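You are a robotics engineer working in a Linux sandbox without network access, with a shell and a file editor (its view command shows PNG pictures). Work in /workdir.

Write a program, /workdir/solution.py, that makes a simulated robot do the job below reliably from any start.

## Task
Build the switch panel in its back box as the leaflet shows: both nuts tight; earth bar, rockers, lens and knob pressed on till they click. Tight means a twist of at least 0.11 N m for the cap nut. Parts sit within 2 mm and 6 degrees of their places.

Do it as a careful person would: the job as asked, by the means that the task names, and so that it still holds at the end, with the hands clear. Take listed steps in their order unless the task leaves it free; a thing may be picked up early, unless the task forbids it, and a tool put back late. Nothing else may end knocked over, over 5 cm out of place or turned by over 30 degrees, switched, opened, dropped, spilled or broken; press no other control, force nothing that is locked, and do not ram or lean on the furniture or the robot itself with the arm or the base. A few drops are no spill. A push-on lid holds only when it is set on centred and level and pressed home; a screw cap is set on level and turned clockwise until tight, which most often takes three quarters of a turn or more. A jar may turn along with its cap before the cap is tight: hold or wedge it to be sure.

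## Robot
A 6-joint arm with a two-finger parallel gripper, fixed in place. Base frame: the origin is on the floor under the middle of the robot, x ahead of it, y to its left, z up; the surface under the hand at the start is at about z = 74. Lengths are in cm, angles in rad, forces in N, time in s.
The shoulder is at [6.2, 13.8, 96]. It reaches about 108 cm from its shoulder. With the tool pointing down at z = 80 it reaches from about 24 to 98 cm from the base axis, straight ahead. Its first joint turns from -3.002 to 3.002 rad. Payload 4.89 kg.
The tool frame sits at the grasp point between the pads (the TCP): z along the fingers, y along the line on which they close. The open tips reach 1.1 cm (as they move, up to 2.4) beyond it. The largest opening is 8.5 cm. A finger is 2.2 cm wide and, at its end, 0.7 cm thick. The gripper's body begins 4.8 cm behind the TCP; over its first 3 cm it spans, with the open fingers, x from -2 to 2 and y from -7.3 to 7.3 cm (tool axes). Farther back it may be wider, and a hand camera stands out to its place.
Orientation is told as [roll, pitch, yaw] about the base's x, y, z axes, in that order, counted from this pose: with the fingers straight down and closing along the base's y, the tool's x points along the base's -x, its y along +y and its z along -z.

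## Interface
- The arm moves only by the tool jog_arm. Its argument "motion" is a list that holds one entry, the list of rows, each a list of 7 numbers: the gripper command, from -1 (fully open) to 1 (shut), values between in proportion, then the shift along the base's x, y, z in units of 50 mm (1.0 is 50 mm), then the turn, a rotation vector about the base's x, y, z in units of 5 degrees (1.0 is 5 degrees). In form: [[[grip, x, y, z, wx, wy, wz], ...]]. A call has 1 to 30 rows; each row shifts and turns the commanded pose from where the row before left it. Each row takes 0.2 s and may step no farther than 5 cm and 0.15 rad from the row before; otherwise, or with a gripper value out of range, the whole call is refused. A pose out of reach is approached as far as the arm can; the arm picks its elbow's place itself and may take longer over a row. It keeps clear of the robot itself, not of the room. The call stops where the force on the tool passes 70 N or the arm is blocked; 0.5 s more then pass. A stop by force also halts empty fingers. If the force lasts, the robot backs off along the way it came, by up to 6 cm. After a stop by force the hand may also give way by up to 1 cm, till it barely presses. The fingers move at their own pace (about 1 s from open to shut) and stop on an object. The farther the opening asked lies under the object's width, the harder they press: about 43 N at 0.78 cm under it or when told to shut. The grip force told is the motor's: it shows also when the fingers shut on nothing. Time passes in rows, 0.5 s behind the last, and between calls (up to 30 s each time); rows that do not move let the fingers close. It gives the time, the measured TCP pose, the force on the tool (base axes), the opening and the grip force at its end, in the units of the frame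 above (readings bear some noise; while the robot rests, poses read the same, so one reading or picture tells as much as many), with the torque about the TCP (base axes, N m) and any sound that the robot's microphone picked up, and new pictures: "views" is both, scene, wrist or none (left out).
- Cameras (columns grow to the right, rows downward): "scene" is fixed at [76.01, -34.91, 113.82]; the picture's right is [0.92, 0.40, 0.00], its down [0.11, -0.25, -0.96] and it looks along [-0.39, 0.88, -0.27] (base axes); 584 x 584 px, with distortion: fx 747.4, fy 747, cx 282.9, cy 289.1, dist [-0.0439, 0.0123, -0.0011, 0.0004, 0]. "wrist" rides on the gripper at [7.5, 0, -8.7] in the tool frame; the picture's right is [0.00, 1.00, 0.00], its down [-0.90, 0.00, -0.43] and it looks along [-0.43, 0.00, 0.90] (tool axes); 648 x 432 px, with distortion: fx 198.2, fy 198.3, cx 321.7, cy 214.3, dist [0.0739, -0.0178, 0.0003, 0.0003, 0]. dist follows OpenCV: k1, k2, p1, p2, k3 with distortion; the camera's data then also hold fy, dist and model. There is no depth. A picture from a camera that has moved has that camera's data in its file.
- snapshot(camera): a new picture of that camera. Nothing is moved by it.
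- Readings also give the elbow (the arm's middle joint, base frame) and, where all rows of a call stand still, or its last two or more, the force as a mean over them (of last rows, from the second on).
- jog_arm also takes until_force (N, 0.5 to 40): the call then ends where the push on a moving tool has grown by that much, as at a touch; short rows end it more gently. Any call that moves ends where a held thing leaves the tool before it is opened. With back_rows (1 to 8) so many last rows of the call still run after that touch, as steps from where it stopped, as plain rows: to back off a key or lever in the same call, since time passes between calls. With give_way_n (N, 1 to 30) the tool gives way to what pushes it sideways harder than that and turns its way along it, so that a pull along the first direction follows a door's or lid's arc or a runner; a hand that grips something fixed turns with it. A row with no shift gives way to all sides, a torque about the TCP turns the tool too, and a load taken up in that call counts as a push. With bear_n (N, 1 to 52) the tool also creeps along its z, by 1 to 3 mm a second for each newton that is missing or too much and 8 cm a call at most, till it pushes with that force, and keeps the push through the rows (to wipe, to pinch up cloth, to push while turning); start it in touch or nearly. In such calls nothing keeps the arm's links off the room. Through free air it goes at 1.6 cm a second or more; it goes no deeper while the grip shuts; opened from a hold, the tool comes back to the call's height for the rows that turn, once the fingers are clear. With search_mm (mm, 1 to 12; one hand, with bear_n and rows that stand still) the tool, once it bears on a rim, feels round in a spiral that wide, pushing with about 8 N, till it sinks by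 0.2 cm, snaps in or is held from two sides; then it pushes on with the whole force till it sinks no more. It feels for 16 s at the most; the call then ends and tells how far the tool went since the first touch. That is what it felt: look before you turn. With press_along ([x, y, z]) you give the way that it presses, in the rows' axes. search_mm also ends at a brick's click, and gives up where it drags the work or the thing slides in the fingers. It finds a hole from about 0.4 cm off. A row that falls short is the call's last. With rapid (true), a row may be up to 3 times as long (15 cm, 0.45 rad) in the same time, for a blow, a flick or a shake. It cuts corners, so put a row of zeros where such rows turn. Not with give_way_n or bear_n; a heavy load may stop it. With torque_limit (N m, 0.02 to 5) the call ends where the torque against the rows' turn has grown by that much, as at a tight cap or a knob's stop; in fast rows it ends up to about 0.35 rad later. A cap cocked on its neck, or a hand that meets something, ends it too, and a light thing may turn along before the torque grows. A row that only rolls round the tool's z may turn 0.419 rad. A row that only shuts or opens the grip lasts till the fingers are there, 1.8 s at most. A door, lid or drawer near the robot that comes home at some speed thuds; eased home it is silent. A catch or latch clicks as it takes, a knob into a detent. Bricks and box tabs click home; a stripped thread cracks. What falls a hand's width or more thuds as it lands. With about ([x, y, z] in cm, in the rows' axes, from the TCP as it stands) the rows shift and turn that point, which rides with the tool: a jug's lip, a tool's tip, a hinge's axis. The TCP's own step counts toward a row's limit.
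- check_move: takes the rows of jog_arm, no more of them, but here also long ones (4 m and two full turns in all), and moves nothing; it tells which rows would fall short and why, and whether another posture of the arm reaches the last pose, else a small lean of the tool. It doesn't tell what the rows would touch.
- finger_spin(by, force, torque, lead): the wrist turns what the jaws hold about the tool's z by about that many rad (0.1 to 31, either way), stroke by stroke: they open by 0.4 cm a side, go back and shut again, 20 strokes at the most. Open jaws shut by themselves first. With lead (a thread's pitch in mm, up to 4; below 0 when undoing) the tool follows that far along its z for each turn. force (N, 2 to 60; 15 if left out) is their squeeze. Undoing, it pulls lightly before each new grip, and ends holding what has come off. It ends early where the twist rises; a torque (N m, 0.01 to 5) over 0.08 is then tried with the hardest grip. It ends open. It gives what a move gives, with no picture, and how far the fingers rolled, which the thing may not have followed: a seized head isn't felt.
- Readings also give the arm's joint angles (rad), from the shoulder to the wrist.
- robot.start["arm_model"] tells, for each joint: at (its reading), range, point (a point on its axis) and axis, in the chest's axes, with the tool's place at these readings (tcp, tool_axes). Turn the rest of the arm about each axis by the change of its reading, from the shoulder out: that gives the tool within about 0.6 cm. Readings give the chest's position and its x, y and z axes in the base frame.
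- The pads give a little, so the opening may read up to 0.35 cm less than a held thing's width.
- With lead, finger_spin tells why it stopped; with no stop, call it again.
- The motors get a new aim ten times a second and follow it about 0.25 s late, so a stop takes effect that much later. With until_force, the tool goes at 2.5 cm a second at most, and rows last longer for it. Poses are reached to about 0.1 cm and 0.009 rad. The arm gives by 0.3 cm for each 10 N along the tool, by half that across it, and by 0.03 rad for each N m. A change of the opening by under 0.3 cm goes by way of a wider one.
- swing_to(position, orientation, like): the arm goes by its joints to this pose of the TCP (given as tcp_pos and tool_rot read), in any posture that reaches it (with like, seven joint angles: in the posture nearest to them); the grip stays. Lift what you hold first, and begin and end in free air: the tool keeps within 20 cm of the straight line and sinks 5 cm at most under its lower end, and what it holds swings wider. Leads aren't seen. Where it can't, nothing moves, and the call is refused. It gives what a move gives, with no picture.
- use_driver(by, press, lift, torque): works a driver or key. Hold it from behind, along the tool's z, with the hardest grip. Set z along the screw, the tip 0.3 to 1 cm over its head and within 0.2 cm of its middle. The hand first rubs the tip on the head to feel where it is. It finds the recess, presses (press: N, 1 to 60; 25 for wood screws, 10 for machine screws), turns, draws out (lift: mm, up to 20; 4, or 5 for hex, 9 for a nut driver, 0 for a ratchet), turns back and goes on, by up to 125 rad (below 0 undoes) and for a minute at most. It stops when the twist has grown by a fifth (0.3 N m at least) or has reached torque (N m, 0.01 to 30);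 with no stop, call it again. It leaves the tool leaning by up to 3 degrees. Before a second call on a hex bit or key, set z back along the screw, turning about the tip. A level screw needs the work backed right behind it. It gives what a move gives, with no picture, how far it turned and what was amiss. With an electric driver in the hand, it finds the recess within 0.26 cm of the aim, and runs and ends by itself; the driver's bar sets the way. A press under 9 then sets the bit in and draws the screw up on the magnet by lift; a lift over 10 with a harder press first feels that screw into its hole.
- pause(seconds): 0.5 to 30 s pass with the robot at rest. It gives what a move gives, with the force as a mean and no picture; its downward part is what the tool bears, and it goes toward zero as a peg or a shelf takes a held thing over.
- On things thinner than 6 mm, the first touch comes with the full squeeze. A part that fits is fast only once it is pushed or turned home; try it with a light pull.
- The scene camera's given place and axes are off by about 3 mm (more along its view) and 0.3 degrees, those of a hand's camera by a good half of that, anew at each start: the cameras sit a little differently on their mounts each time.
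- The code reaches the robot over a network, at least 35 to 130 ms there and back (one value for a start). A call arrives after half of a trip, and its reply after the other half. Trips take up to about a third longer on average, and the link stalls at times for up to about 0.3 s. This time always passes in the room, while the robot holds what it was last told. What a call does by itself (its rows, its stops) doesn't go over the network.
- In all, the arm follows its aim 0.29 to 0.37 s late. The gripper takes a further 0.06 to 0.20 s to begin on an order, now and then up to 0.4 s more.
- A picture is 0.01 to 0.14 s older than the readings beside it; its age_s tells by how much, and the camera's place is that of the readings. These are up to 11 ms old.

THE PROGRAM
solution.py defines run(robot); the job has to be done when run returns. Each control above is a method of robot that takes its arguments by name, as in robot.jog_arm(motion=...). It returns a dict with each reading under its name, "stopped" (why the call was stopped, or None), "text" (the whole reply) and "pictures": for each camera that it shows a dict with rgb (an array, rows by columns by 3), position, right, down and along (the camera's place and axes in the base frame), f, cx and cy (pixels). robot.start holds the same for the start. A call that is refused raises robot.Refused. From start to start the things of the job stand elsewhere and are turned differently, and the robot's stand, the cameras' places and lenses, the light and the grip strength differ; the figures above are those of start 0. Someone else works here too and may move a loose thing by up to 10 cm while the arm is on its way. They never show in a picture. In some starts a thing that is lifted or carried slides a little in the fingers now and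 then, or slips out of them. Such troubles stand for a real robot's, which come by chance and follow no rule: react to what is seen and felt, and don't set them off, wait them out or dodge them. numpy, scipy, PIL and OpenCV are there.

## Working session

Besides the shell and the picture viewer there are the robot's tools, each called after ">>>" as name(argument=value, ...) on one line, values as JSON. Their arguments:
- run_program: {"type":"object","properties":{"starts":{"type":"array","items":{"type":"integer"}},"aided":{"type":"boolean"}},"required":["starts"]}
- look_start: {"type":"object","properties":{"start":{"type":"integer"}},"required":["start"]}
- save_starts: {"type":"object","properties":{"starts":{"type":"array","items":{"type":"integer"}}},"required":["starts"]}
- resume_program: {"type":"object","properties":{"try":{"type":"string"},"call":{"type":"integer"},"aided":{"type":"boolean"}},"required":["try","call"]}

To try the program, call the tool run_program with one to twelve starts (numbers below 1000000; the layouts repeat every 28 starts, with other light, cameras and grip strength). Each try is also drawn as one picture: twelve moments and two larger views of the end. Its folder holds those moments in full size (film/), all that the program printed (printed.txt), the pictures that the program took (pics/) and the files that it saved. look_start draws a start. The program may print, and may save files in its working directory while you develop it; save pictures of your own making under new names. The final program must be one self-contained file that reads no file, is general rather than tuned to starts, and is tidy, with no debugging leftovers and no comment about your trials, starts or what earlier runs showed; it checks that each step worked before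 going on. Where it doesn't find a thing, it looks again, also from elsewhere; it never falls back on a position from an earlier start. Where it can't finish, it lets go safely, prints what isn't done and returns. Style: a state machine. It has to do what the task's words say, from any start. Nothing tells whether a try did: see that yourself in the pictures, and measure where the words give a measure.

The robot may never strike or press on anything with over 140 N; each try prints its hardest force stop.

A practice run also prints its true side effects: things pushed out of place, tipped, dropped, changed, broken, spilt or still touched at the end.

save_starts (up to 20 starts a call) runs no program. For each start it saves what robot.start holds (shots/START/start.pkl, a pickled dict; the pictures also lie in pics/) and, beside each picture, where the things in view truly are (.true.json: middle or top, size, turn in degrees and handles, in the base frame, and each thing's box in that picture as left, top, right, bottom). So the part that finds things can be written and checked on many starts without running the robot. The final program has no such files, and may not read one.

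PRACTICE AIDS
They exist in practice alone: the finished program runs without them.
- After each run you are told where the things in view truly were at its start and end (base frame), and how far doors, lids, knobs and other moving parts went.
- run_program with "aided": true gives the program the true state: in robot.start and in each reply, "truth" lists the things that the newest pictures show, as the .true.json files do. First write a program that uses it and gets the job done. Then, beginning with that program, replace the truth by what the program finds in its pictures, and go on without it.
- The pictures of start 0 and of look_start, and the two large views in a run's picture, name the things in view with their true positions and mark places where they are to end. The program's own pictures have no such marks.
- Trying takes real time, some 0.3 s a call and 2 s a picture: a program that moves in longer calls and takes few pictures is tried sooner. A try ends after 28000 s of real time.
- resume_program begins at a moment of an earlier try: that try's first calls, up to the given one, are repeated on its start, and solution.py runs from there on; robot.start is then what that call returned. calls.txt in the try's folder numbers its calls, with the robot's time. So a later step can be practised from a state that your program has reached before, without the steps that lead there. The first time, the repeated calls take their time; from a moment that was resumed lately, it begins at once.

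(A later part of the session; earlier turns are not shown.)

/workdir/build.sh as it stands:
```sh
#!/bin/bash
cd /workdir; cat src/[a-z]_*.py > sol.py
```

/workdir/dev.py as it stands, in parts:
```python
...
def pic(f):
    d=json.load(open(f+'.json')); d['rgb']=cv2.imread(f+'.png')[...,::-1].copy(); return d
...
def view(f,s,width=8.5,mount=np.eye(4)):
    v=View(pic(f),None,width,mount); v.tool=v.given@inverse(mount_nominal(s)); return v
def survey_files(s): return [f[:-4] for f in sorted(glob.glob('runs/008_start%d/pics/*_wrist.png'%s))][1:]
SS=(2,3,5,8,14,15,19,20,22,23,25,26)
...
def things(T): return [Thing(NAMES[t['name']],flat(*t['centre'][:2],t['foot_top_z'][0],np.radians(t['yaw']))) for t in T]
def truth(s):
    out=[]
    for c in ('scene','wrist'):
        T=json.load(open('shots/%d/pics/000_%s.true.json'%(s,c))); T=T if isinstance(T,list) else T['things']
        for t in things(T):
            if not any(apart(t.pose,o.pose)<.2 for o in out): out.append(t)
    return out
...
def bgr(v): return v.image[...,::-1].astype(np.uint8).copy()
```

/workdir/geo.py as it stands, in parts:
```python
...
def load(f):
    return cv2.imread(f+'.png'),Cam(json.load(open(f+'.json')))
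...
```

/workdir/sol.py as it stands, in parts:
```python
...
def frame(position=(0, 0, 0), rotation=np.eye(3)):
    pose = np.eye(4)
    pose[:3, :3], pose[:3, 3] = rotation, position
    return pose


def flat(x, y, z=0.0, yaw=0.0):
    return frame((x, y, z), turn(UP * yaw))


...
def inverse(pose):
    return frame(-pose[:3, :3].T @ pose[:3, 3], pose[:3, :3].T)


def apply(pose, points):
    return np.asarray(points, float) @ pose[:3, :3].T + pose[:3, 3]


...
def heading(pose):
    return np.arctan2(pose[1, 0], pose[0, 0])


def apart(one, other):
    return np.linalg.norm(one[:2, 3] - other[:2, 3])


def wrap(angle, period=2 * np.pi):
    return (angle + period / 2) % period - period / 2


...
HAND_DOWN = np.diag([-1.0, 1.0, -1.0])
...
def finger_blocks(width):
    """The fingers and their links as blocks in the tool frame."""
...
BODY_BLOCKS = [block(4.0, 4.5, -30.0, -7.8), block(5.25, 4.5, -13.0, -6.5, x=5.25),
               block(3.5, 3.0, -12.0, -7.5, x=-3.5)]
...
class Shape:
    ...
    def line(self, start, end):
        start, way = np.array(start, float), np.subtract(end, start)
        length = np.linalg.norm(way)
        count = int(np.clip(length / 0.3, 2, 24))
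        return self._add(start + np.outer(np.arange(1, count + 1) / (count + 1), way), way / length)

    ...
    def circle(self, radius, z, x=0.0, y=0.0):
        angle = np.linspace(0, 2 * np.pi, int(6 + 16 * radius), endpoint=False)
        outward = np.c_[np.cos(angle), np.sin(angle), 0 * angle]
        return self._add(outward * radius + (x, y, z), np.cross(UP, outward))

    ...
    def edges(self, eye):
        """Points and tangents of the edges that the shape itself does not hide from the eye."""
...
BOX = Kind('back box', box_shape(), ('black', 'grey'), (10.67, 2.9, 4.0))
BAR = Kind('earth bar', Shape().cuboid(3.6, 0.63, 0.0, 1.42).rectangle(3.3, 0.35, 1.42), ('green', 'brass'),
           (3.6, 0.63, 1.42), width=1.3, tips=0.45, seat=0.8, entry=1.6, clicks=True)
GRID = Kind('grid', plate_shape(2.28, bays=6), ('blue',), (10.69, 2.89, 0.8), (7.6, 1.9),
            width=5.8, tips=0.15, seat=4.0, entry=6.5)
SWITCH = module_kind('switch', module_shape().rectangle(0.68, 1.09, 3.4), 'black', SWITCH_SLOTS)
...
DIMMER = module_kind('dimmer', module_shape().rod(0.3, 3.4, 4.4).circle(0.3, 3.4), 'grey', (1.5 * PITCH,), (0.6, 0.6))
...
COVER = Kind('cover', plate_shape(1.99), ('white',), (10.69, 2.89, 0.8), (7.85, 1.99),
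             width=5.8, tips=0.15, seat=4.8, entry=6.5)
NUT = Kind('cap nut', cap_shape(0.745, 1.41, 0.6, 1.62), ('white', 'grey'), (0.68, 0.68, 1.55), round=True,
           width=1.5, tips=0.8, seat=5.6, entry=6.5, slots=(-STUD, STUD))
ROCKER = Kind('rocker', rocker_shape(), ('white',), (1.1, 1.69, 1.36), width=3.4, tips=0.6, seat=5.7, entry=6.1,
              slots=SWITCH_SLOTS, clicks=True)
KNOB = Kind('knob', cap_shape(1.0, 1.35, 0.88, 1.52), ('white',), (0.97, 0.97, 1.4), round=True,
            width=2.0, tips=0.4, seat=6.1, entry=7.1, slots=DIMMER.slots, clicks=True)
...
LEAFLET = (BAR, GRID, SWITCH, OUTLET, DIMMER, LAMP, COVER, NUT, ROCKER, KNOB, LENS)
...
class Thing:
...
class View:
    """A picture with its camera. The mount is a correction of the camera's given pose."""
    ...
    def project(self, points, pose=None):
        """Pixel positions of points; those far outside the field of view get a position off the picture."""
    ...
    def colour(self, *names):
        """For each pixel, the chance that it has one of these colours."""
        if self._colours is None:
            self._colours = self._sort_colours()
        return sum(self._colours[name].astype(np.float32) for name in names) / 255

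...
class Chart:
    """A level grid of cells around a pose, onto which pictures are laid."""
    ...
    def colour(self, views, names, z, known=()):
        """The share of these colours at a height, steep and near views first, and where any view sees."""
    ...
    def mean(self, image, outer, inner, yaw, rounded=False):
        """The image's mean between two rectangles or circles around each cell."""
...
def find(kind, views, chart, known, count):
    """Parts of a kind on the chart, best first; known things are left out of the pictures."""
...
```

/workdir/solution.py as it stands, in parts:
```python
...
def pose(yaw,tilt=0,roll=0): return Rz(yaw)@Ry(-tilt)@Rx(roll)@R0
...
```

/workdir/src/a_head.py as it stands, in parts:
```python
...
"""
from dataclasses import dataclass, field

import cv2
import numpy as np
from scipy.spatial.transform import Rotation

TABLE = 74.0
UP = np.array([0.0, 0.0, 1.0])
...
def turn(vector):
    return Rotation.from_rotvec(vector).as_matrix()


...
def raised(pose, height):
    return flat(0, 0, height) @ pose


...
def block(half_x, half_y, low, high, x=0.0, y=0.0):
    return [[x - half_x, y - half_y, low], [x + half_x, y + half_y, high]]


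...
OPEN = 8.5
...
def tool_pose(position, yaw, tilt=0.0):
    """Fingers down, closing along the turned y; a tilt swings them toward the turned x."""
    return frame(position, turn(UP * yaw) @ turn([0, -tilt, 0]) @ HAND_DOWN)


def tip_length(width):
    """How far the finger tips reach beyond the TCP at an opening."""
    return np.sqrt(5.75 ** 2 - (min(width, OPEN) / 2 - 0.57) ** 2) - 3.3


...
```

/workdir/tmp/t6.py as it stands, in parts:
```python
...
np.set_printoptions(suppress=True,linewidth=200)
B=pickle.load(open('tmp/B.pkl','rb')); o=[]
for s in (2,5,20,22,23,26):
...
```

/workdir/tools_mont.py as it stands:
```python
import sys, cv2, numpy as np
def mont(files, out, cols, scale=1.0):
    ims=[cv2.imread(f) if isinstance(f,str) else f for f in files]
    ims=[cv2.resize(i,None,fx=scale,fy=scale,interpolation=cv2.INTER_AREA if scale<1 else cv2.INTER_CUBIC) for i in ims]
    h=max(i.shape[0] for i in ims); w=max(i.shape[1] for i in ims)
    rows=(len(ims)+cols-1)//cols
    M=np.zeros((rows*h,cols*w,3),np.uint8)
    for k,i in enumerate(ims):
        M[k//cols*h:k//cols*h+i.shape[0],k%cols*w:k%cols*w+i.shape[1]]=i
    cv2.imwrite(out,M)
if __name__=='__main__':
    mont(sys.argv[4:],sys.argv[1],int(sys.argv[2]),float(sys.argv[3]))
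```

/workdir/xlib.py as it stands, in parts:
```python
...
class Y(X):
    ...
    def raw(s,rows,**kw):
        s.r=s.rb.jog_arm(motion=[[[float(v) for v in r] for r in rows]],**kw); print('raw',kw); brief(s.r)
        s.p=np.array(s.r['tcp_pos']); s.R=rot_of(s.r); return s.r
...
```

View /workdir/tmp/m.png

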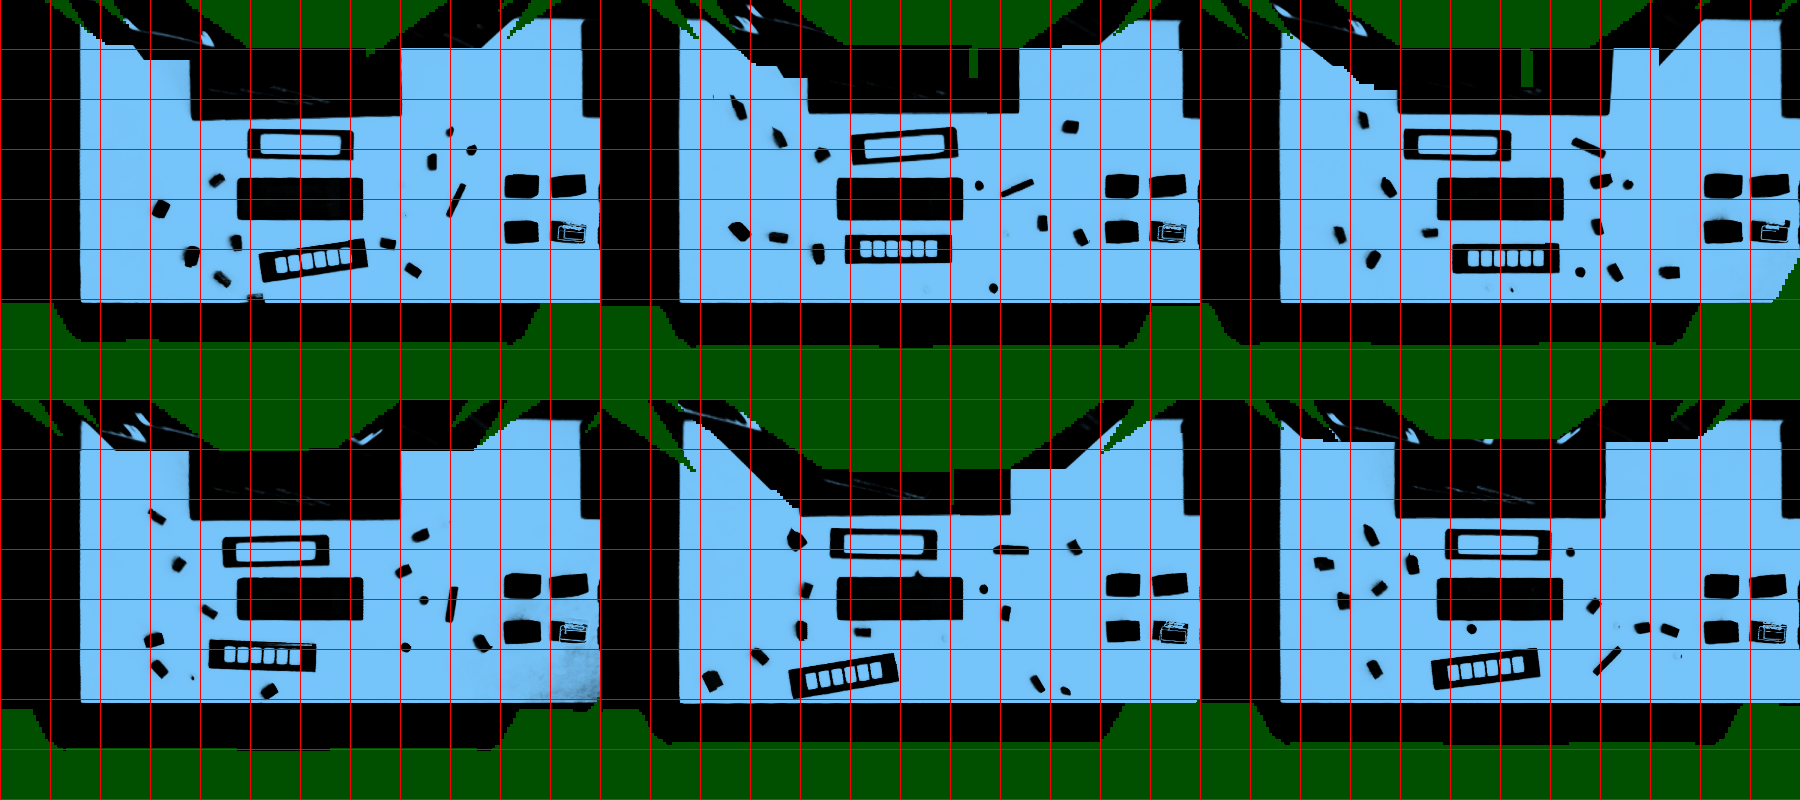

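```bash
cd /workdir; cat > tmp/t7.py <<'E'
import sys; sys.path.insert(0,'.')
from dev import *
np.set_printoptions(suppress=True,linewidth=200)
B=pickle.load(open('tmp/B.pkl','rb')); o=[]
for s in SS:
    F=survey_files(s); p,m=B[s]; T=things(json.load(open('runs/008_start%d/truth.json'%s))); line='%d '%s
    for f,kind in zip(F[11:],(NUT,DIMMER,ROCKER,KNOB,SWITCH)):
        v=view(f,s,5.5,m); g=min((t for t in T if t.kind is kind),key=lambda t:apart(t.pose,v.tool)); t0=time.time()
        known=[Thing(BOX,p)]+[t for t in T if t is not g]
        r=find(kind,[v],Chart(flat(*v.tool[:2,3],74),6,6,.15),known,2)
        if r:
            t=r[0]; line+='| %s %.2f*%.2f %s %.0f '%(kind.name[:3],t.like,t.support,(t.pose-g.pose)[:2,3].round(2),0 if kind.round else np.degrees(wrap(heading(g.pose)-heading(t.pose),np.pi)))
            im=cv2.resize(bgr(v),None,fx=2,fy=2); P=v.project(apply(t.pose,kind.shape.edges(apply(inverse(t.pose),v.eye))[0]))
            for q in P: cv2.circle(im,tuple(((q+.5)*2).astype(int).tolist()),0,(0,0,255),-1)
            c=(P.mean(0)*2).astype(int).clip(80,[1200,780]); o.append(im[c[1]-80:c[1]+80,c[0]-80:c[0]+80])
        else: line+='| %s none '%kind.name[:3]; o.append(np.zeros((160,160,3),np.uint8))
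    print(line,'%.1f'%(time.time()-t0))
mont(o,'tmp/m.png',10,1)
E
python3 tmp/t7.py
```

```text
2 | cap 0.99*0.72 [ 0.02 -0.02] 0 | dim 0.81*0.73 [-0.09  0.02] 0 | roc 0.83*0.79 [-0.04 -0.01] -1 | kno 0.75*0.81 [ 0.   -0.02] 0 | swi 0.88*0.81 [-0.03 -0.01] -0  0.8
3 | cap 0.98*0.82 [-0.02 -0.1 ] 0 | dim 0.87*0.57 [ 0.   -0.08] 0 | roc 0.91*0.90 [ 0.06 -0.09] 0 | kno 0.94*0.84 [-0.04 -0.04] 0 | swi 0.87*0.78 [-0.03  0.  ] 0  0.8
5 | cap 0.96*0.72 [0.01 0.  ] 0 | dim 0.71*0.66 [0.05 0.01] -0 | roc 0.91*1.00 [ 0.   -0.06] -0 | kno 0.85*0.87 [0.02 0.02] 0 | swi 0.77*0.74 [-0.01  0.02] 1  0.4
8 | cap 0.95*0.80 [0.02 0.01] 0 | dim 0.82*0.85 [ 0.01 -0.03] 0 | roc 0.87*0.95 [-0.08 -0.05] -0 | kno 0.89*0.89 [ 0.04 -0.02] 0 | swi none  0.2
14 | cap 0.93*0.78 [0.02 0.04] 0 | dim 0.76*0.69 [0.05 0.06] -1 | roc 0.89*0.98 [0.01 0.05] -0 | kno 0.90*0.87 [-1.76 -5.86] 0 | swi 0.79*0.71 [-0.03 -0.01] 0  0.4
15 | cap 0.96*0.82 [ 0.03 -0.02] 0 | dim 0.80*0.68 [-0.03 -0.02] 1 | roc 0.78*0.95 [ 0.05 -0.02] 0 | kno 0.90*0.87 [-0.01 -0.  ] 0 | swi 0.86*0.93 [-0.03 -0.03] -0  0.7
19 | cap 0.95*0.84 [-0.02  0.09] 0 | dim 0.90*0.65 [0.11 0.01] -1 | roc 0.79*0.76 [-0.    0.19] 1 | kno 0.78*0.77 [0.04 0.06] 0 | swi 0.16*0.14 [-10.92  -8.85] 70  0.7
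20 | cap 0.99*0.67 [ 0.01 -0.01] 0 | dim 0.73*0.73 [-0.07  0.1 ] 1 | roc 0.89*0.79 [0.04 0.04] 0 | kno 0.89*0.74 [ 0.   -0.03] 0 | swi none  0.2
22 | cap 0.96*0.86 [-0.   -0.01] 0 | dim 0.85*0.72 [-0.01  0.02] 1 | roc 0.85*0.98 [ 0.08 -0.02] 0 | kno 0.87*0.89 [-0.02  0.04] 0 | swi 0.87*0.84 [-0.06  0.06] -0  0.8
23 | cap 0.98*0.84 [-0.16 -0.3 ] 0 | dim 0.90*0.69 [-0.13 -0.21] -1 | roc 0.86*0.98 [ 0.19 -0.27] -0 | kno 0.90*0.87 [-0.06 -0.34] 0 | swi 0.82*0.96 [ 0.24 -0.23] -0  0.5
25 | cap 0.96*0.84 [-0.06  0.03] 0 | dim 0.76*0.65 [0.04 0.12] 1 | roc 0.91*0.96 [ 0.03 -0.02] 0 | kno 0.90*0.82 [0.   0.08] 0 | swi 0.80*0.74 [0.01 0.05] 0  0.4
26 | cap 0.98*0.82 [ 0.03 -0.05] 0 | dim 0.78*0.60 [-0.02 -0.12] 0 | roc 0.92*0.97 [-0.04 -0.06] -0 | kno 0.92*0.90 [-0.01  0.  ] 0 | swi 0.62*0.82 [-0.02 -0.01] -1  0.5
```

View /workdir/tmp/m.png

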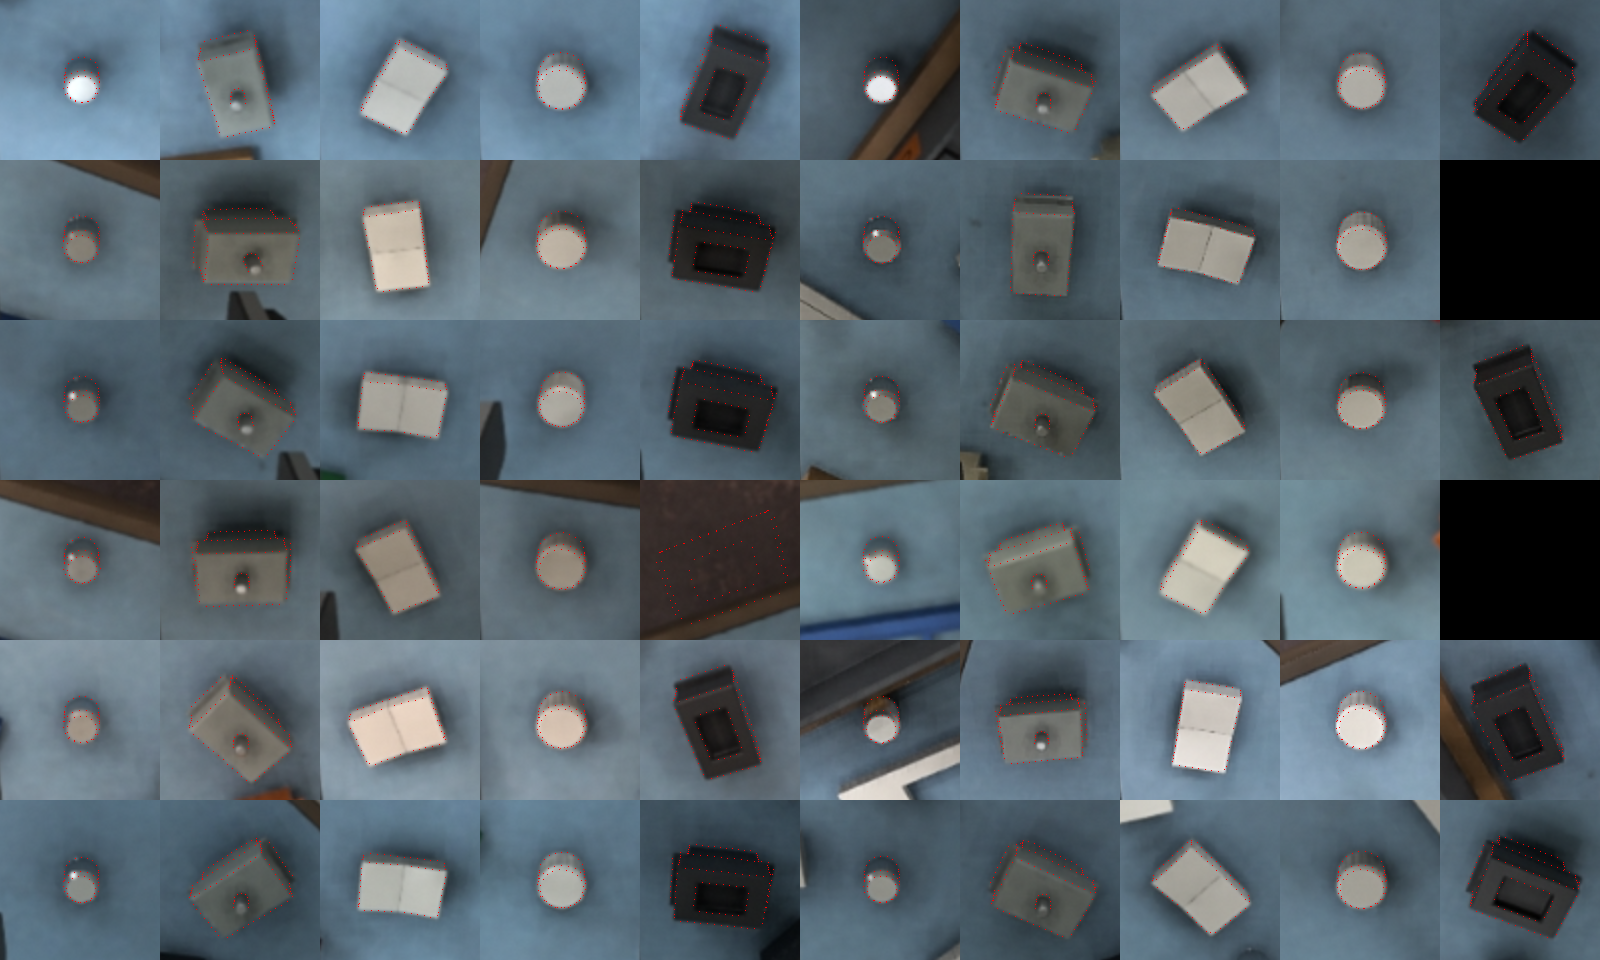

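```bash
cd /workdir; cat > tmp/t8.py <<'E'
import sys; sys.path.insert(0,'.')
from dev import *
B=pickle.load(open('tmp/B.pkl','rb'))
s=14; F=survey_files(s); p,m=B[s]; T=things(json.load(open('runs/008_start%d/truth.json'%s)))
print([t.pose[:2,3] for t in truth(s) if t.kind is KNOB],[t.pose[:2,3] for t in T if t.kind is KNOB],[t.pose[:2,3] for t in T if t.kind is ROCKER])
for f in F[11:]: print(f,view(f,s).tool[:3,3])
o=[bgr(view(f,s)) for f in F[13:16]]
for f in sorted(glob.glob('runs/00[67]_start0/pics/*_scene.png')): print(f,end=' ')
mont(o,'tmp/m.png',3,.8)
E
python3 tmp/t8.py; grep -n "scene\|both" runs/006_start0/solution.py; sed -n 1,200p runs/006_start0/calls.txt | cut -c1-140 | tail -22
```

```text
[array([61.2, 38.1])] [array([63.5, 45.8])] [array([61.8, 50.7]), array([73.3, 51.8]), array([43.4, 40.2])]
runs/008_start14/pics/022_wrist [27.09189538 61.36586004 81.04748724]
runs/008_start14/pics/026_wrist [37.66763585 82.0732649  83.88959441]
runs/008_start14/pics/030_wrist [61.82943758 50.7032325  80.98169895]
runs/008_start14/pics/033_wrist [61.13944991 37.98129597 81.04685368]
runs/008_start14/pics/037_wrist [27.48525017 70.19738021 82.81445957]
runs/006_start0/pics/000_scene.png runs/006_start0/pics/044_scene.png runs/006_start0/pics/048_scene.png runs/006_start0/pics/052_scene.png runs/007_start0/pics/000_scene.png 42:    for g in (-1,-.75,-.5,-.25,0,.25,.5,.75,1): x.go(g=g,extra=2,views='both' if g in (-1,0,1) else 'wrist')
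113 175.6 s jog_arm
114 177.2 s jog_arm
115 178.1 s jog_arm
116 179.1 s jog_arm
117 180.8 s jog_arm
118 182.2 s jog_arm
119 183.9 s jog_arm
120 184.8 s jog_arm
121 186.0 s jog_arm
122 187.7 s jog_arm
123 189.1 s jog_arm
124 190.8 s jog_arm
125 191.6 s jog_arm
126 193.1 s jog_arm
127 194.8 s jog_arm
128 196.2 s jog_arm
129 198.0 s jog_arm
130 198.9 s jog_arm
131 201.3 s jog_arm
132 203.0 s jog_arm
133 204.4 s jog_arm
134 206.2 s jog_arm
```

View /workdir/tmp/m.png

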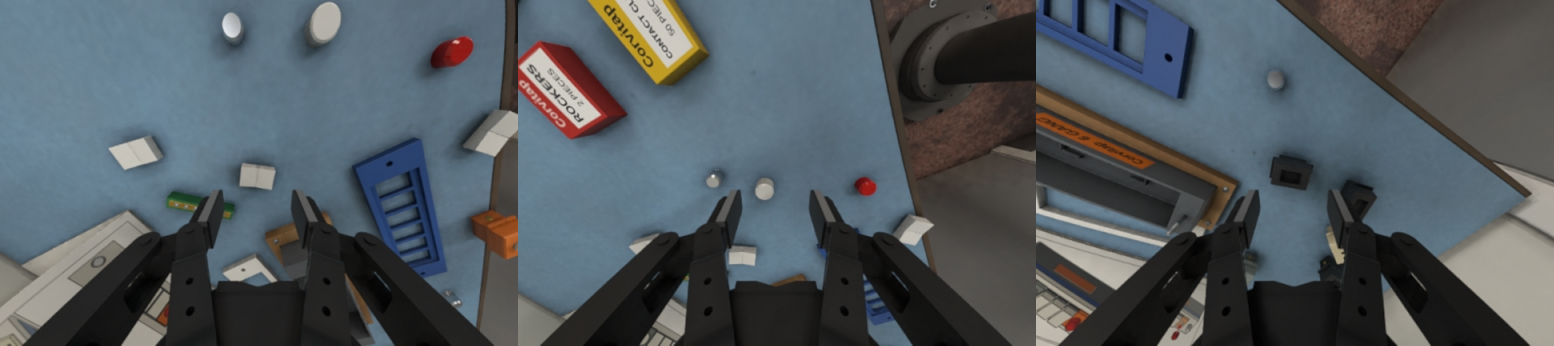

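```bash
cd /workdir; cat > tmp/t9.py <<'E'
import sys,itertools; sys.path.insert(0,'.')
from dev import *
o=[]
def draw(v,tool,w,sc=3):
    im=cv2.resize(bgr(v),None,fx=sc,fy=sc,interpolation=cv2.INTER_CUBIC); im=(255*(im/255.)**.6).astype(np.uint8); raw=im.copy()
    for lo,hi in finger_blocks(w)+BODY_BLOCKS:
        C=np.array(list(itertools.product(*zip(lo,hi)))); P=((v.project(apply(tool,C))+.5)*sc).astype(int)
        for i in range(8):
            for j in range(i):
                if bin(i^j).count('1')==1: cv2.line(im,tuple(P[i].tolist()),tuple(P[j].tolist()),(0,0,255),1)
    c=((v.project(apply(tool,[0,0,-9]))+.5)*sc).astype(int); x0=max(0,c[0]-300); y0=max(0,c[1]-300)
    return [raw[y0:y0+600,x0:x0+600],im[y0:y0+600,x0:x0+600]]
for n,w in (('048',4.25),):
    v=View(pic('runs/006_start0/pics/%s_scene'%n)); t=view('runs/006_start0/pics/%s_wrist'%n,0).tool; o+=draw(v,t,w)
st=pickle.load(open('shots/23/start.pkl','rb')); o+=draw(View(st['pictures']['scene']),frame(st['tcp_pos'],HAND_DOWN),8.5)[1:]
mont(o,'tmp/m.png',3,1)
E
python3 tmp/t9.py
```

```text
(no output)
```

View /workdir/tmp/m.png

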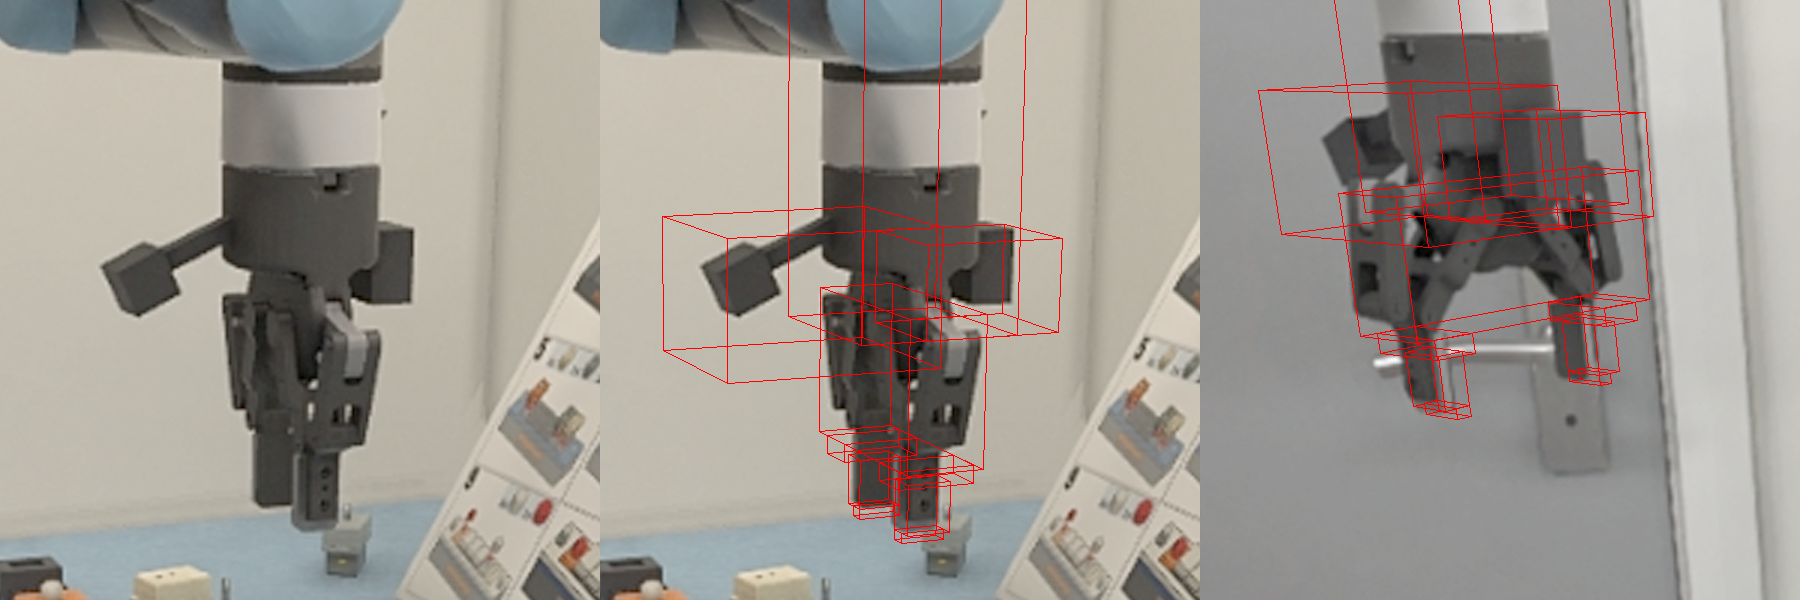

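```bash
cd /workdir; python3 - <<'E'
import re
s=open('src/a_head.py').read()
i=s.index('BODY_BLOCKS')
s=s[:i]+'''BODY_BLOCKS = [block(3.8, 3.8, -28.0, -7.8),              # palm and wrist
               block(3.2, 1.6, -12.5, -7.9, x=6.7),       # camera
               block(1.6, 2.0, -11.7, -7.5, x=-5.1)]      # cable box


def skin(blocks, spacing):
    """Points spread over the faces of blocks."""
    points = []
    for low, high in np.array(blocks):
        lines = [np.linspace(a, b, 1 + int(np.ceil((b - a) / spacing))) for a, b in zip(low, high)]
        grid = np.stack(np.meshgrid(*lines), -1).reshape(-1, 3)
        points.append(grid[(np.isclose(grid, low) | np.isclose(grid, high)).any(1)])
    return np.vstack(points)


@lru_cache(maxsize=None)
def hand_points(*widths):
    """Points on the hand, in the tool frame, with the fingers at each of these openings."""
    return np.vstack([skin(BODY_BLOCKS, 1.5)] + [skin(finger_blocks(width), 0.6) for width in widths])


SHOULDER = np.array([6.1, 0.0, 96.0])


def posture(tool):
    """How far the arm is stretched at a tool pose, and the angles of its first and last joints."""
    wrist = tool[:3, 3] - 24.2 * tool[:3, 2] - SHOULDER
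    first = np.arctan2(wrist[1], wrist[0]) - np.arcsin(13.35 / max(np.hypot(*wrist[:2]), 13.4))
    side = np.array([-np.sin(first), np.cos(first), 0.0])
    link = np.cross(tool[:3, 2], side)
    link /= np.linalg.norm(link)
    return np.linalg.norm(wrist - 13.35 * side - 10 * link), first, np.arctan2(link @ tool[:3, 1], -link @ tool[:3, 0])


def reachable(tool, spare=0.0):
    stretch, _, last = posture(tool)
    return 22 < stretch < 81.1 - spare and abs(last) < 3.0 - 0.1 * spare


def way(start, goal, stride=2.5):
    """Tool poses along a straight line, turning the way round that the last joint allows."""
    (_, first, last), (_, first_then, last_then) = posture(start), posture(goal)
    yaw = wrap(np.arctan2(-goal[0, 1], goal[1, 1]) - np.arctan2(-start[0, 1], start[1, 1]))
    yaw += 2 * np.pi * np.round((first_then - first - last_then + last - yaw) / (2 * np.pi))
    lean = Rotation.from_matrix(start[:3, :3].T @ turn(-UP * yaw) @ goal[:3, :3]).as_rotvec()
    shift = goal[:3, 3] - start[:3, 3]
    count = int(max(np.linalg.norm(shift) / stride, (abs(yaw) + np.linalg.norm(lean)) / 0.14)) + 1
    return [frame(start[:3, 3] + share * shift, turn(UP * yaw * share) @ start[:3, :3] @ turn(lean * share))
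            for share in np.arange(1, count + 1) / count]

'''
s=s.replace("from dataclasses import dataclass, field\n","from dataclasses import dataclass\nfrom enum import Enum, auto\nfrom functools import lru_cache\nfrom itertools import product\n")
open('src/a_head.py','w').write(s)
E
cat > src/e_plan.py <<'E'

# ---------------------------------------------------------------- room to move

class Bench:
    """The bench around the box: where its top is, and how high other things stand on and by it."""
    HALF = np.array([64.0, 44.0])
    COARSE, FINE = 0.4, 0.1

    def __init__(self, box, views, things):
        self.back = inverse(box)
        chart = Chart(box, *self.HALF, self.COARSE)
        top = np.max([chart.colour([view], ('bench',), 0.0, things)[0] for view in views], 0) > 0.5
        under = self._stamp(np.zeros(top.shape, np.float32), self.COARSE, things, 0.9, whole=True) > 0
        top = cv2.morphologyEx((top | under).astype(np.uint8), cv2.MORPH_OPEN, np.ones((3, 3), np.uint8))
        top = cv2.morphologyEx(top, cv2.MORPH_CLOSE, np.ones((3, 3), np.uint8))
        labels = cv2.connectedComponents(top, connectivity=4)[1]
        self.top = labels == np.bincount(labels[top > 0]).argmax()
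        self.inside = cv2.distanceTransform(self.top.astype(np.uint8), cv2.DIST_L2, 3) * self.COARSE

        # Going back from the front edge, a short gap in the top is a low thing and a long one is
        # a board that leans back, such as the leaflet. Where there is no top at all is a wall.
        row = np.arange(len(top))[:, None]
        before = np.maximum.accumulate(np.where(self.top, row, -1))
        after = np.minimum.accumulate(np.where(self.top, row, 1000)[::-1])[::-1]
        heights = np.where((after - before) * self.COARSE < 12, 3.0, 1.9 * (row - before) * self.COARSE)
        heights[self.top | (before < 0)] = 0
        heights = cv2.dilate(heights.astype(np.float32), np.ones((1, 5), np.uint8))
        wall = self.top.sum(0) * self.COARSE < 10
        heights[:, np.convolve(wall, np.ones(7), 'same') > 0] = 99
        self.fixed = cv2.resize(heights, None, fx=4, fy=4, interpolation=cv2.INTER_NEAREST)
        self.front = chart.y[np.median(self.top.argmax(0)[~wall]).astype(int), 0]
        self.ends = chart.x[0, ~wall][[0, -1]]

    def _cells(self, points, cell):
        return (apply(self.back, points)[..., :2] + self.HALF) / cell

    def _stamp(self, heights, cell, things, margin, whole=False):
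        slabs = []
        for thing in things:
            bounds = np.array(thing.kind.shape.bounds())
            for low, high in [(bounds[:, 0].min(0), bounds[:, 1].max(0))] if whole else bounds:
                corners = apply(thing.pose, list(product(*zip(low - margin, high + margin))))
                slabs.append((corners[:, 2].max() - margin - TABLE, corners))
        for height, corners in slabs:
            cells = cv2.convexHull(self._cells(corners, cell).round().astype(np.int32))[:, 0]
            (left, top), (right, bottom) = cells.min(0).clip(0), cells.max(0) + 1
            window = heights[top:bottom, left:right]
            if window.size:
                np.maximum(window, cv2.fillConvexPoly(np.zeros_like(window), cells - (left, top), height), out=window)
        return heights

    def heights(self, things, margin):
        """The map of heights with these things on it, each grown sideways by the margin."""
        return self._stamp(self.fixed.copy(), self.FINE, things, margin)

    def _read(self, image, points, cell):
        cells = self._cells(points, cell).round().astype(int).clip(0, np.array(image.shape[::-1]) - 1)
        return image[cells[..., 1], cells[..., 0]]

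    def overlap(self, heights, pose, points):
        """By how much a body would have to rise to clear the map."""
        world = apply(pose, points)
        return (self._read(heights, world, self.FINE) + TABLE - world[:, 2]).max()

    def room(self, points):
        """How far the points are from the nearest edge of the free top."""
        return self._read(self.inside, points, self.COARSE).min()

    def route(self, start, goal, points, things, gap, hub):
        """Tool poses that rise, pass over everything by the gap and sink to the goal; None if there are none."""
        heights = self.heights(things, 1.2)
        keep, take = start[:3, :3], goal[:3, :3]
        for stops in ([], [frame(goal[:3, 3], keep)], [frame(start[:3, 3], take)], [frame(hub, keep), frame(hub, take)]):
            path = [start]
            for stop in stops + [goal]:
                path += way(path[-1], stop)
            lifts = np.array([max(0.0, self.overlap(heights, pose, points) + gap) for pose in path])
            order = np.arange(len(path))
            lifts = (lifts - 1.2 * (abs(order - order[:, None]) - 1).clip(0)).max(1)
            path = [raised(pose, lift) for pose, lift in zip(path, lifts)]
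            if lifts.max() < 16 and all(reachable(pose, -0.4) for pose in path):
                return way(start, path[0], 1.0) + path[:1] + path + path[-1:] + way(path[-1], goal, 1.0)
        return None


@dataclass
class Hold:
    """A way to hold a part: a point on it, the turn of the fingers from its y, and their height."""
    width: float
    tips: float
    x: float = 0.0
    y: float = 0.0
    yaw: float = 0.0
    tilt: float = 0.0
    fitting: bool = False   # the part can be fitted from this hold

    def tool(self, part):
        spot = apply(part, (self.x, self.y, 0.0))
        pose = tool_pose(spot, heading(part) + self.yaw, self.tilt)
        along = pose[:3, 2]
        pose[:3, 3] += UP * (self.tips + 1.1 * abs(np.sin(self.tilt))) + along * (0.4, 0.4, 0)
        pose[:3, 3] -= along * tip_length(self.width)
        return pose


def fitting_holds(kind):
    yaws = np.arange(24) * np.pi / 12 if kind.round else (0.0, np.pi)
    return [Hold(kind.width, kind.tips, yaw=yaw, fitting=True) for yaw in yaws]


def moving_holds(kind, tilt):
    """Holds that are good enough to move a part to a better place."""
    half_x, half_y, height = kind.face
    if kind.round:
        return [Hold(kind.width, 0.2, yaw=yaw, tilt=tilt) for yaw in np.arange(24) * np.pi / 12]
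    if kind in (GRID, COVER):
        spots = [(kind.width, 0.15, x, 0, 0) for x in (0, -3, 3, -6, 6)]
        if kind is COVER:
            spots += [(0.9, 0.15, x, y, 0) for x in (0, -4, 4) for y in (-2.44, 2.44)]
            spots += [(2.84, 0.15, x, 0, np.pi / 2) for x in (-9.27, 9.27)]
        spots = spots if abs(tilt) < 0.3 else []
    else:
        spots = [(kind.width, 2.15 if height > 3 else 0.2, x, 0, 0) for x in ((0, -2.3, 2.3) if kind is BAR else (0,))]
        spots.append((2 * half_x, 2.0 if height > 3 else 0.2, 0, 0, np.pi / 2))
    return [Hold(width, tips, x, y, yaw + flip, tilt) for width, tips, x, y, yaw in spots for flip in (0, np.pi)]


def hover_height(kind, hold):
    return max(2.5, kind.face[2] + 2.2 - hold.tips)


def choose_hold(bench, part, others, holds, margins=(1.0, 0.5, 0.2), spare=0.0):
    """The hold with the most room around it and the opening to go down with, or None."""
    tools = [(hold, hold.tool(part.pose)) for hold in holds]
    tools = [(hold, tool) for hold, tool in tools
             if reachable(tool, spare) and reachable(raised(tool, hover_height(part.kind, hold)), spare)]
    tools.sort(key=lambda pair: abs(posture(pair[1])[2]) + np.hypot(pair[0].x, pair[0].y))
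    for margin in margins if tools else ():
        heights = bench.heights(others, margin)
        for play in (1.6, 0.8):
            for hold, tool in tools:
                opening = round(min(hold.width + play, OPEN), 1)
                if bench.overlap(heights, tool, hand_points(hold.width, opening)) < -0.05:
                    return hold, opening
    return None


def choose_moving_hold(bench, part, others):
    for tilt in (0.0, 0.26, 0.52, 0.78):
        holds = moving_holds(part.kind, tilt) + (moving_holds(part.kind, -tilt) if tilt else [])
        choice = choose_hold(bench, part, others, holds, spare=0.5)
        if choice:
            return choice
    return None


def parking_place(bench, part, held, width, others):
    """The nearest free pose on the bench from which the held part can be taken up again for fitting."""
    here, grip = part.pose, inverse(held)
    outline = skin(part.kind.shape.bounds(), 0.6)
    level = flat(*here[:2, 3], TABLE, heading(here))
    steps = sorted(product(np.arange(-44, 45, 2.0), repeat=2), key=lambda step: np.hypot(*step))
    for space in (2.5, 1.0):
        heights = bench.heights(others, space)
        for step, yaw in product(steps, (0, 0.6, -0.6, np.pi / 2, -np.pi / 2)):
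            place = flat(*step) @ level @ flat(0, 0, 0, yaw)
            if (bench.room(apply(place, outline)) > space + 1 and bench.overlap(heights, place, outline) < 0.05
                    and reachable(raised(place @ grip, 5), 3)
                    and bench.overlap(heights, raised(place @ grip, 0.3), hand_points(round(width + 1.2, 1))) < 0
                    and choose_hold(bench, Thing(part.kind, place), others, fitting_holds(part.kind), (1.0,), 3)):
                return place
    return None

E
./build.sh; cat > tmp/t10.py <<'E'
import sys; sys.path.insert(0,'.')
from dev import *
import copy
B=pickle.load(open('tmp/B.pkl','rb')); o=[]; benches={}
for s in (2,5,22,26):
    F=survey_files(s); p,m=B[s]; V=[view(f,s,mount=m) for f in F[:7]]; t=time.time()
    b=Bench(p,V,[Thing(BOX,p)]+truth(s)); benches[s]=b; H=b.heights([Thing(BOX,p)]+truth(s),.2); print(time.time()-t,b.front,b.ends)
    o.append(cv2.applyColorMap((np.sqrt(H.clip(0,40)/40)*255).astype(np.uint8)[::-1],cv2.COLORMAP_JET))
mont(o,'tmp/m.png',2,.5)
for s in range(28):
    p=B[s][0]; b=copy.copy(benches.get(s,benches[26])); b.back=inverse(p); T=truth(s); box=Thing(BOX,p); line='%d: '%s; t0=time.time()
    for kind in LEAFLET:
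        for t in [t for t in T if t.kind is kind]:
            T.remove(t); c=choose_hold(b,t,T+[box],fitting_holds(kind))
            if c:
                if c[1]-c[0].width<1: line+='(%s narrow) '%kind.name
                continue
            c=choose_moving_hold(b,t,T+[box]); loc=apply(b.back,t.pose[:3,3])[:2].round()
            if not c: line+='%s@%s NONE; '%(kind.name,loc); continue
            h=c[0]; tool=h.tool(t.pose); pl=parking_place(b,t,inverse(tool)@t.pose,h.width,T+[box])
            line+='%s@%s w%.1f x%.0f t%.2f J6 %.1f -> %s; '%(kind.name,loc,h.width,h.x,h.tilt,posture(tool)[2],None if pl is None else apply(b.back,pl[:3,3])[:2].round())
    print(line,'%.0fs'%(time.time()-t0),flush=True)
E
python3 tmp/t10.py
```

```text
0.9481551647186279 -20.400000000000084 [-44.   63.6]
0.849912166595459 -20.400000000000084 [-44.   63.6]
0.8582332134246826 -20.400000000000084 [-44.   63.6]
0.8737270832061768 -20.400000000000084 [-44.   63.6]
0: dimmer@[-28.  16.] w2.5 x0 t0.52 J6 -0.5 -> [-20.   8.];  1s
1:  0s
2: (switch narrow)  0s
3: switch@[-38.   5.] w2.5 x0 t0.26 J6 -1.2 -> [-31.   6.]; cap nut@[-5. -5.] w1.5 x0 t0.52 J6 0.2 -> [-5. -8.]; (rocker narrow)  1s
4: knob@[23. 22.] NONE;  1s
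5: (switch narrow) switch@[-32.  17.] w2.5 x0 t0.52 J6 0.1 -> [-27.   5.]; dimmer@[-24.  12.] w2.5 x0 t0.26 J6 -0.2 -> [-24.   6.];  1s
6: earth bar@[35. 13.] w1.3 x0 t0.26 J6 -0.7 -> [35. -1.]; outlet@[-32.   4.] w3.8 x0 t0.52 J6 -0.5 -> [-22.  -3.]; cover@[-3.  9.] w2.8 x9 t0.00 J6 -0.0 -> [-18.  -1.];  2s
7: switch@[-28.   8.] w2.5 x0 t0.26 J6 0.4 -> [-23.   1.]; (switch narrow) lamp@[-18.   7.] w2.5 x0 t0.26 J6 0.8 -> [-17.   3.];  1s
8: switch@[-32.  17.] w3.8 x0 t0.52 J6 -0.6 -> [-27.   5.];  1s
9: switch@[-25.  14.] w3.8 x0 t0.52 J6 -0.3 -> [-21.   4.];  1s
10: lamp@[-33.   8.] w3.8 x0 t0.26 J6 -0.4 -> [-28.   3.]; (cover narrow) cap nut@[-1. -5.] w1.5 x0 t0.52 J6 0.4 -> [-3. -9.]; (rocker narrow)  1s
11: switch@[-26.  13.] w2.5 x0 t0.52 J6 -0.2 -> [-30.  -3.];  1s
12: switch@[-33.   8.] w3.8 x0 t0.26 J6 0.3 -> [-33.   2.];  0s
13: switch@[-31.  10.] w3.8 x0 t0.26 J6 0.5 -> [-37.  -7.];  1s
14: (switch narrow) cover@[-1.  9.] w0.9 x0 t0.00 J6 1.5 -> [-20.   2.];  1s
15: (earth bar narrow) (switch narrow) switch@[-25.  20.] w2.5 x0 t0.78 J6 0.3 -> [-25.  12.];  0s
16: (rocker narrow)  0s
17: (grid narrow) outlet@[-31.  12.] w3.8 x0 t0.52 J6 0.8 -> [-24.   5.]; cover@[1. 7.] w0.9 x0 t0.00 J6 -1.4 -> [-19.   2.];  1s
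18: outlet@[-40.  -1.] NONE;  0s
19: switch@[-20.  11.] w3.8 x0 t0.26 J6 0.7 -> [-19.   6.]; lamp@[-27.  18.] w3.8 x0 t0.78 J6 0.1 -> [-20.   6.];  1s
20: (grid narrow) switch@[-27.  15.] w2.5 x0 t0.26 J6 0.2 -> [-30.   4.];  1s
21: earth bar@[26. 13.] w1.3 x2 t0.00 J6 -0.3 -> [25.  9.]; lamp@[-20.   9.] w3.8 x0 t0.26 J6 0.7 -> [-17.   3.]; (rocker narrow)  0s
22: cap nut@[29. 15.] w1.5 x0 t0.26 J6 0.2 -> [29.  9.];  0s
23: dimmer@[-37. -16.] w2.5 x0 t0.00 J6 0.0 -> [-36. -14.]; lamp@[-21.  11.] w3.8 x0 t0.26 J6 -0.5 -> [-21.   3.];  1s
24: lens@[24. 21.] w1.8 x0 t-0.52 J6 1.5 -> [27. 18.];  1s
25: outlet@[-29.  13.] w3.8 x0 t0.26 J6 -0.3 -> [-26.   5.];  0s
26: rocker@[28. -6.] w2.2 x0 t0.00 J6 0.7 -> [26. -6.];  0s
27: switch@[-37. -10.] w2.5 x0 t0.00 J6 0.2 -> [-36. -11.]; outlet@[-18.   7.] w3.8 x0 t0.26 J6 0.1 -> [-17.   2.]; cover@[2. 9.] w2.8 x9 t0.00 J6 -0.1 -> [-18.   0.]; rocker@[16.  1.] w2.2 x0 t0.00 J6 -0.0 -> [19.  3.];  1s
```

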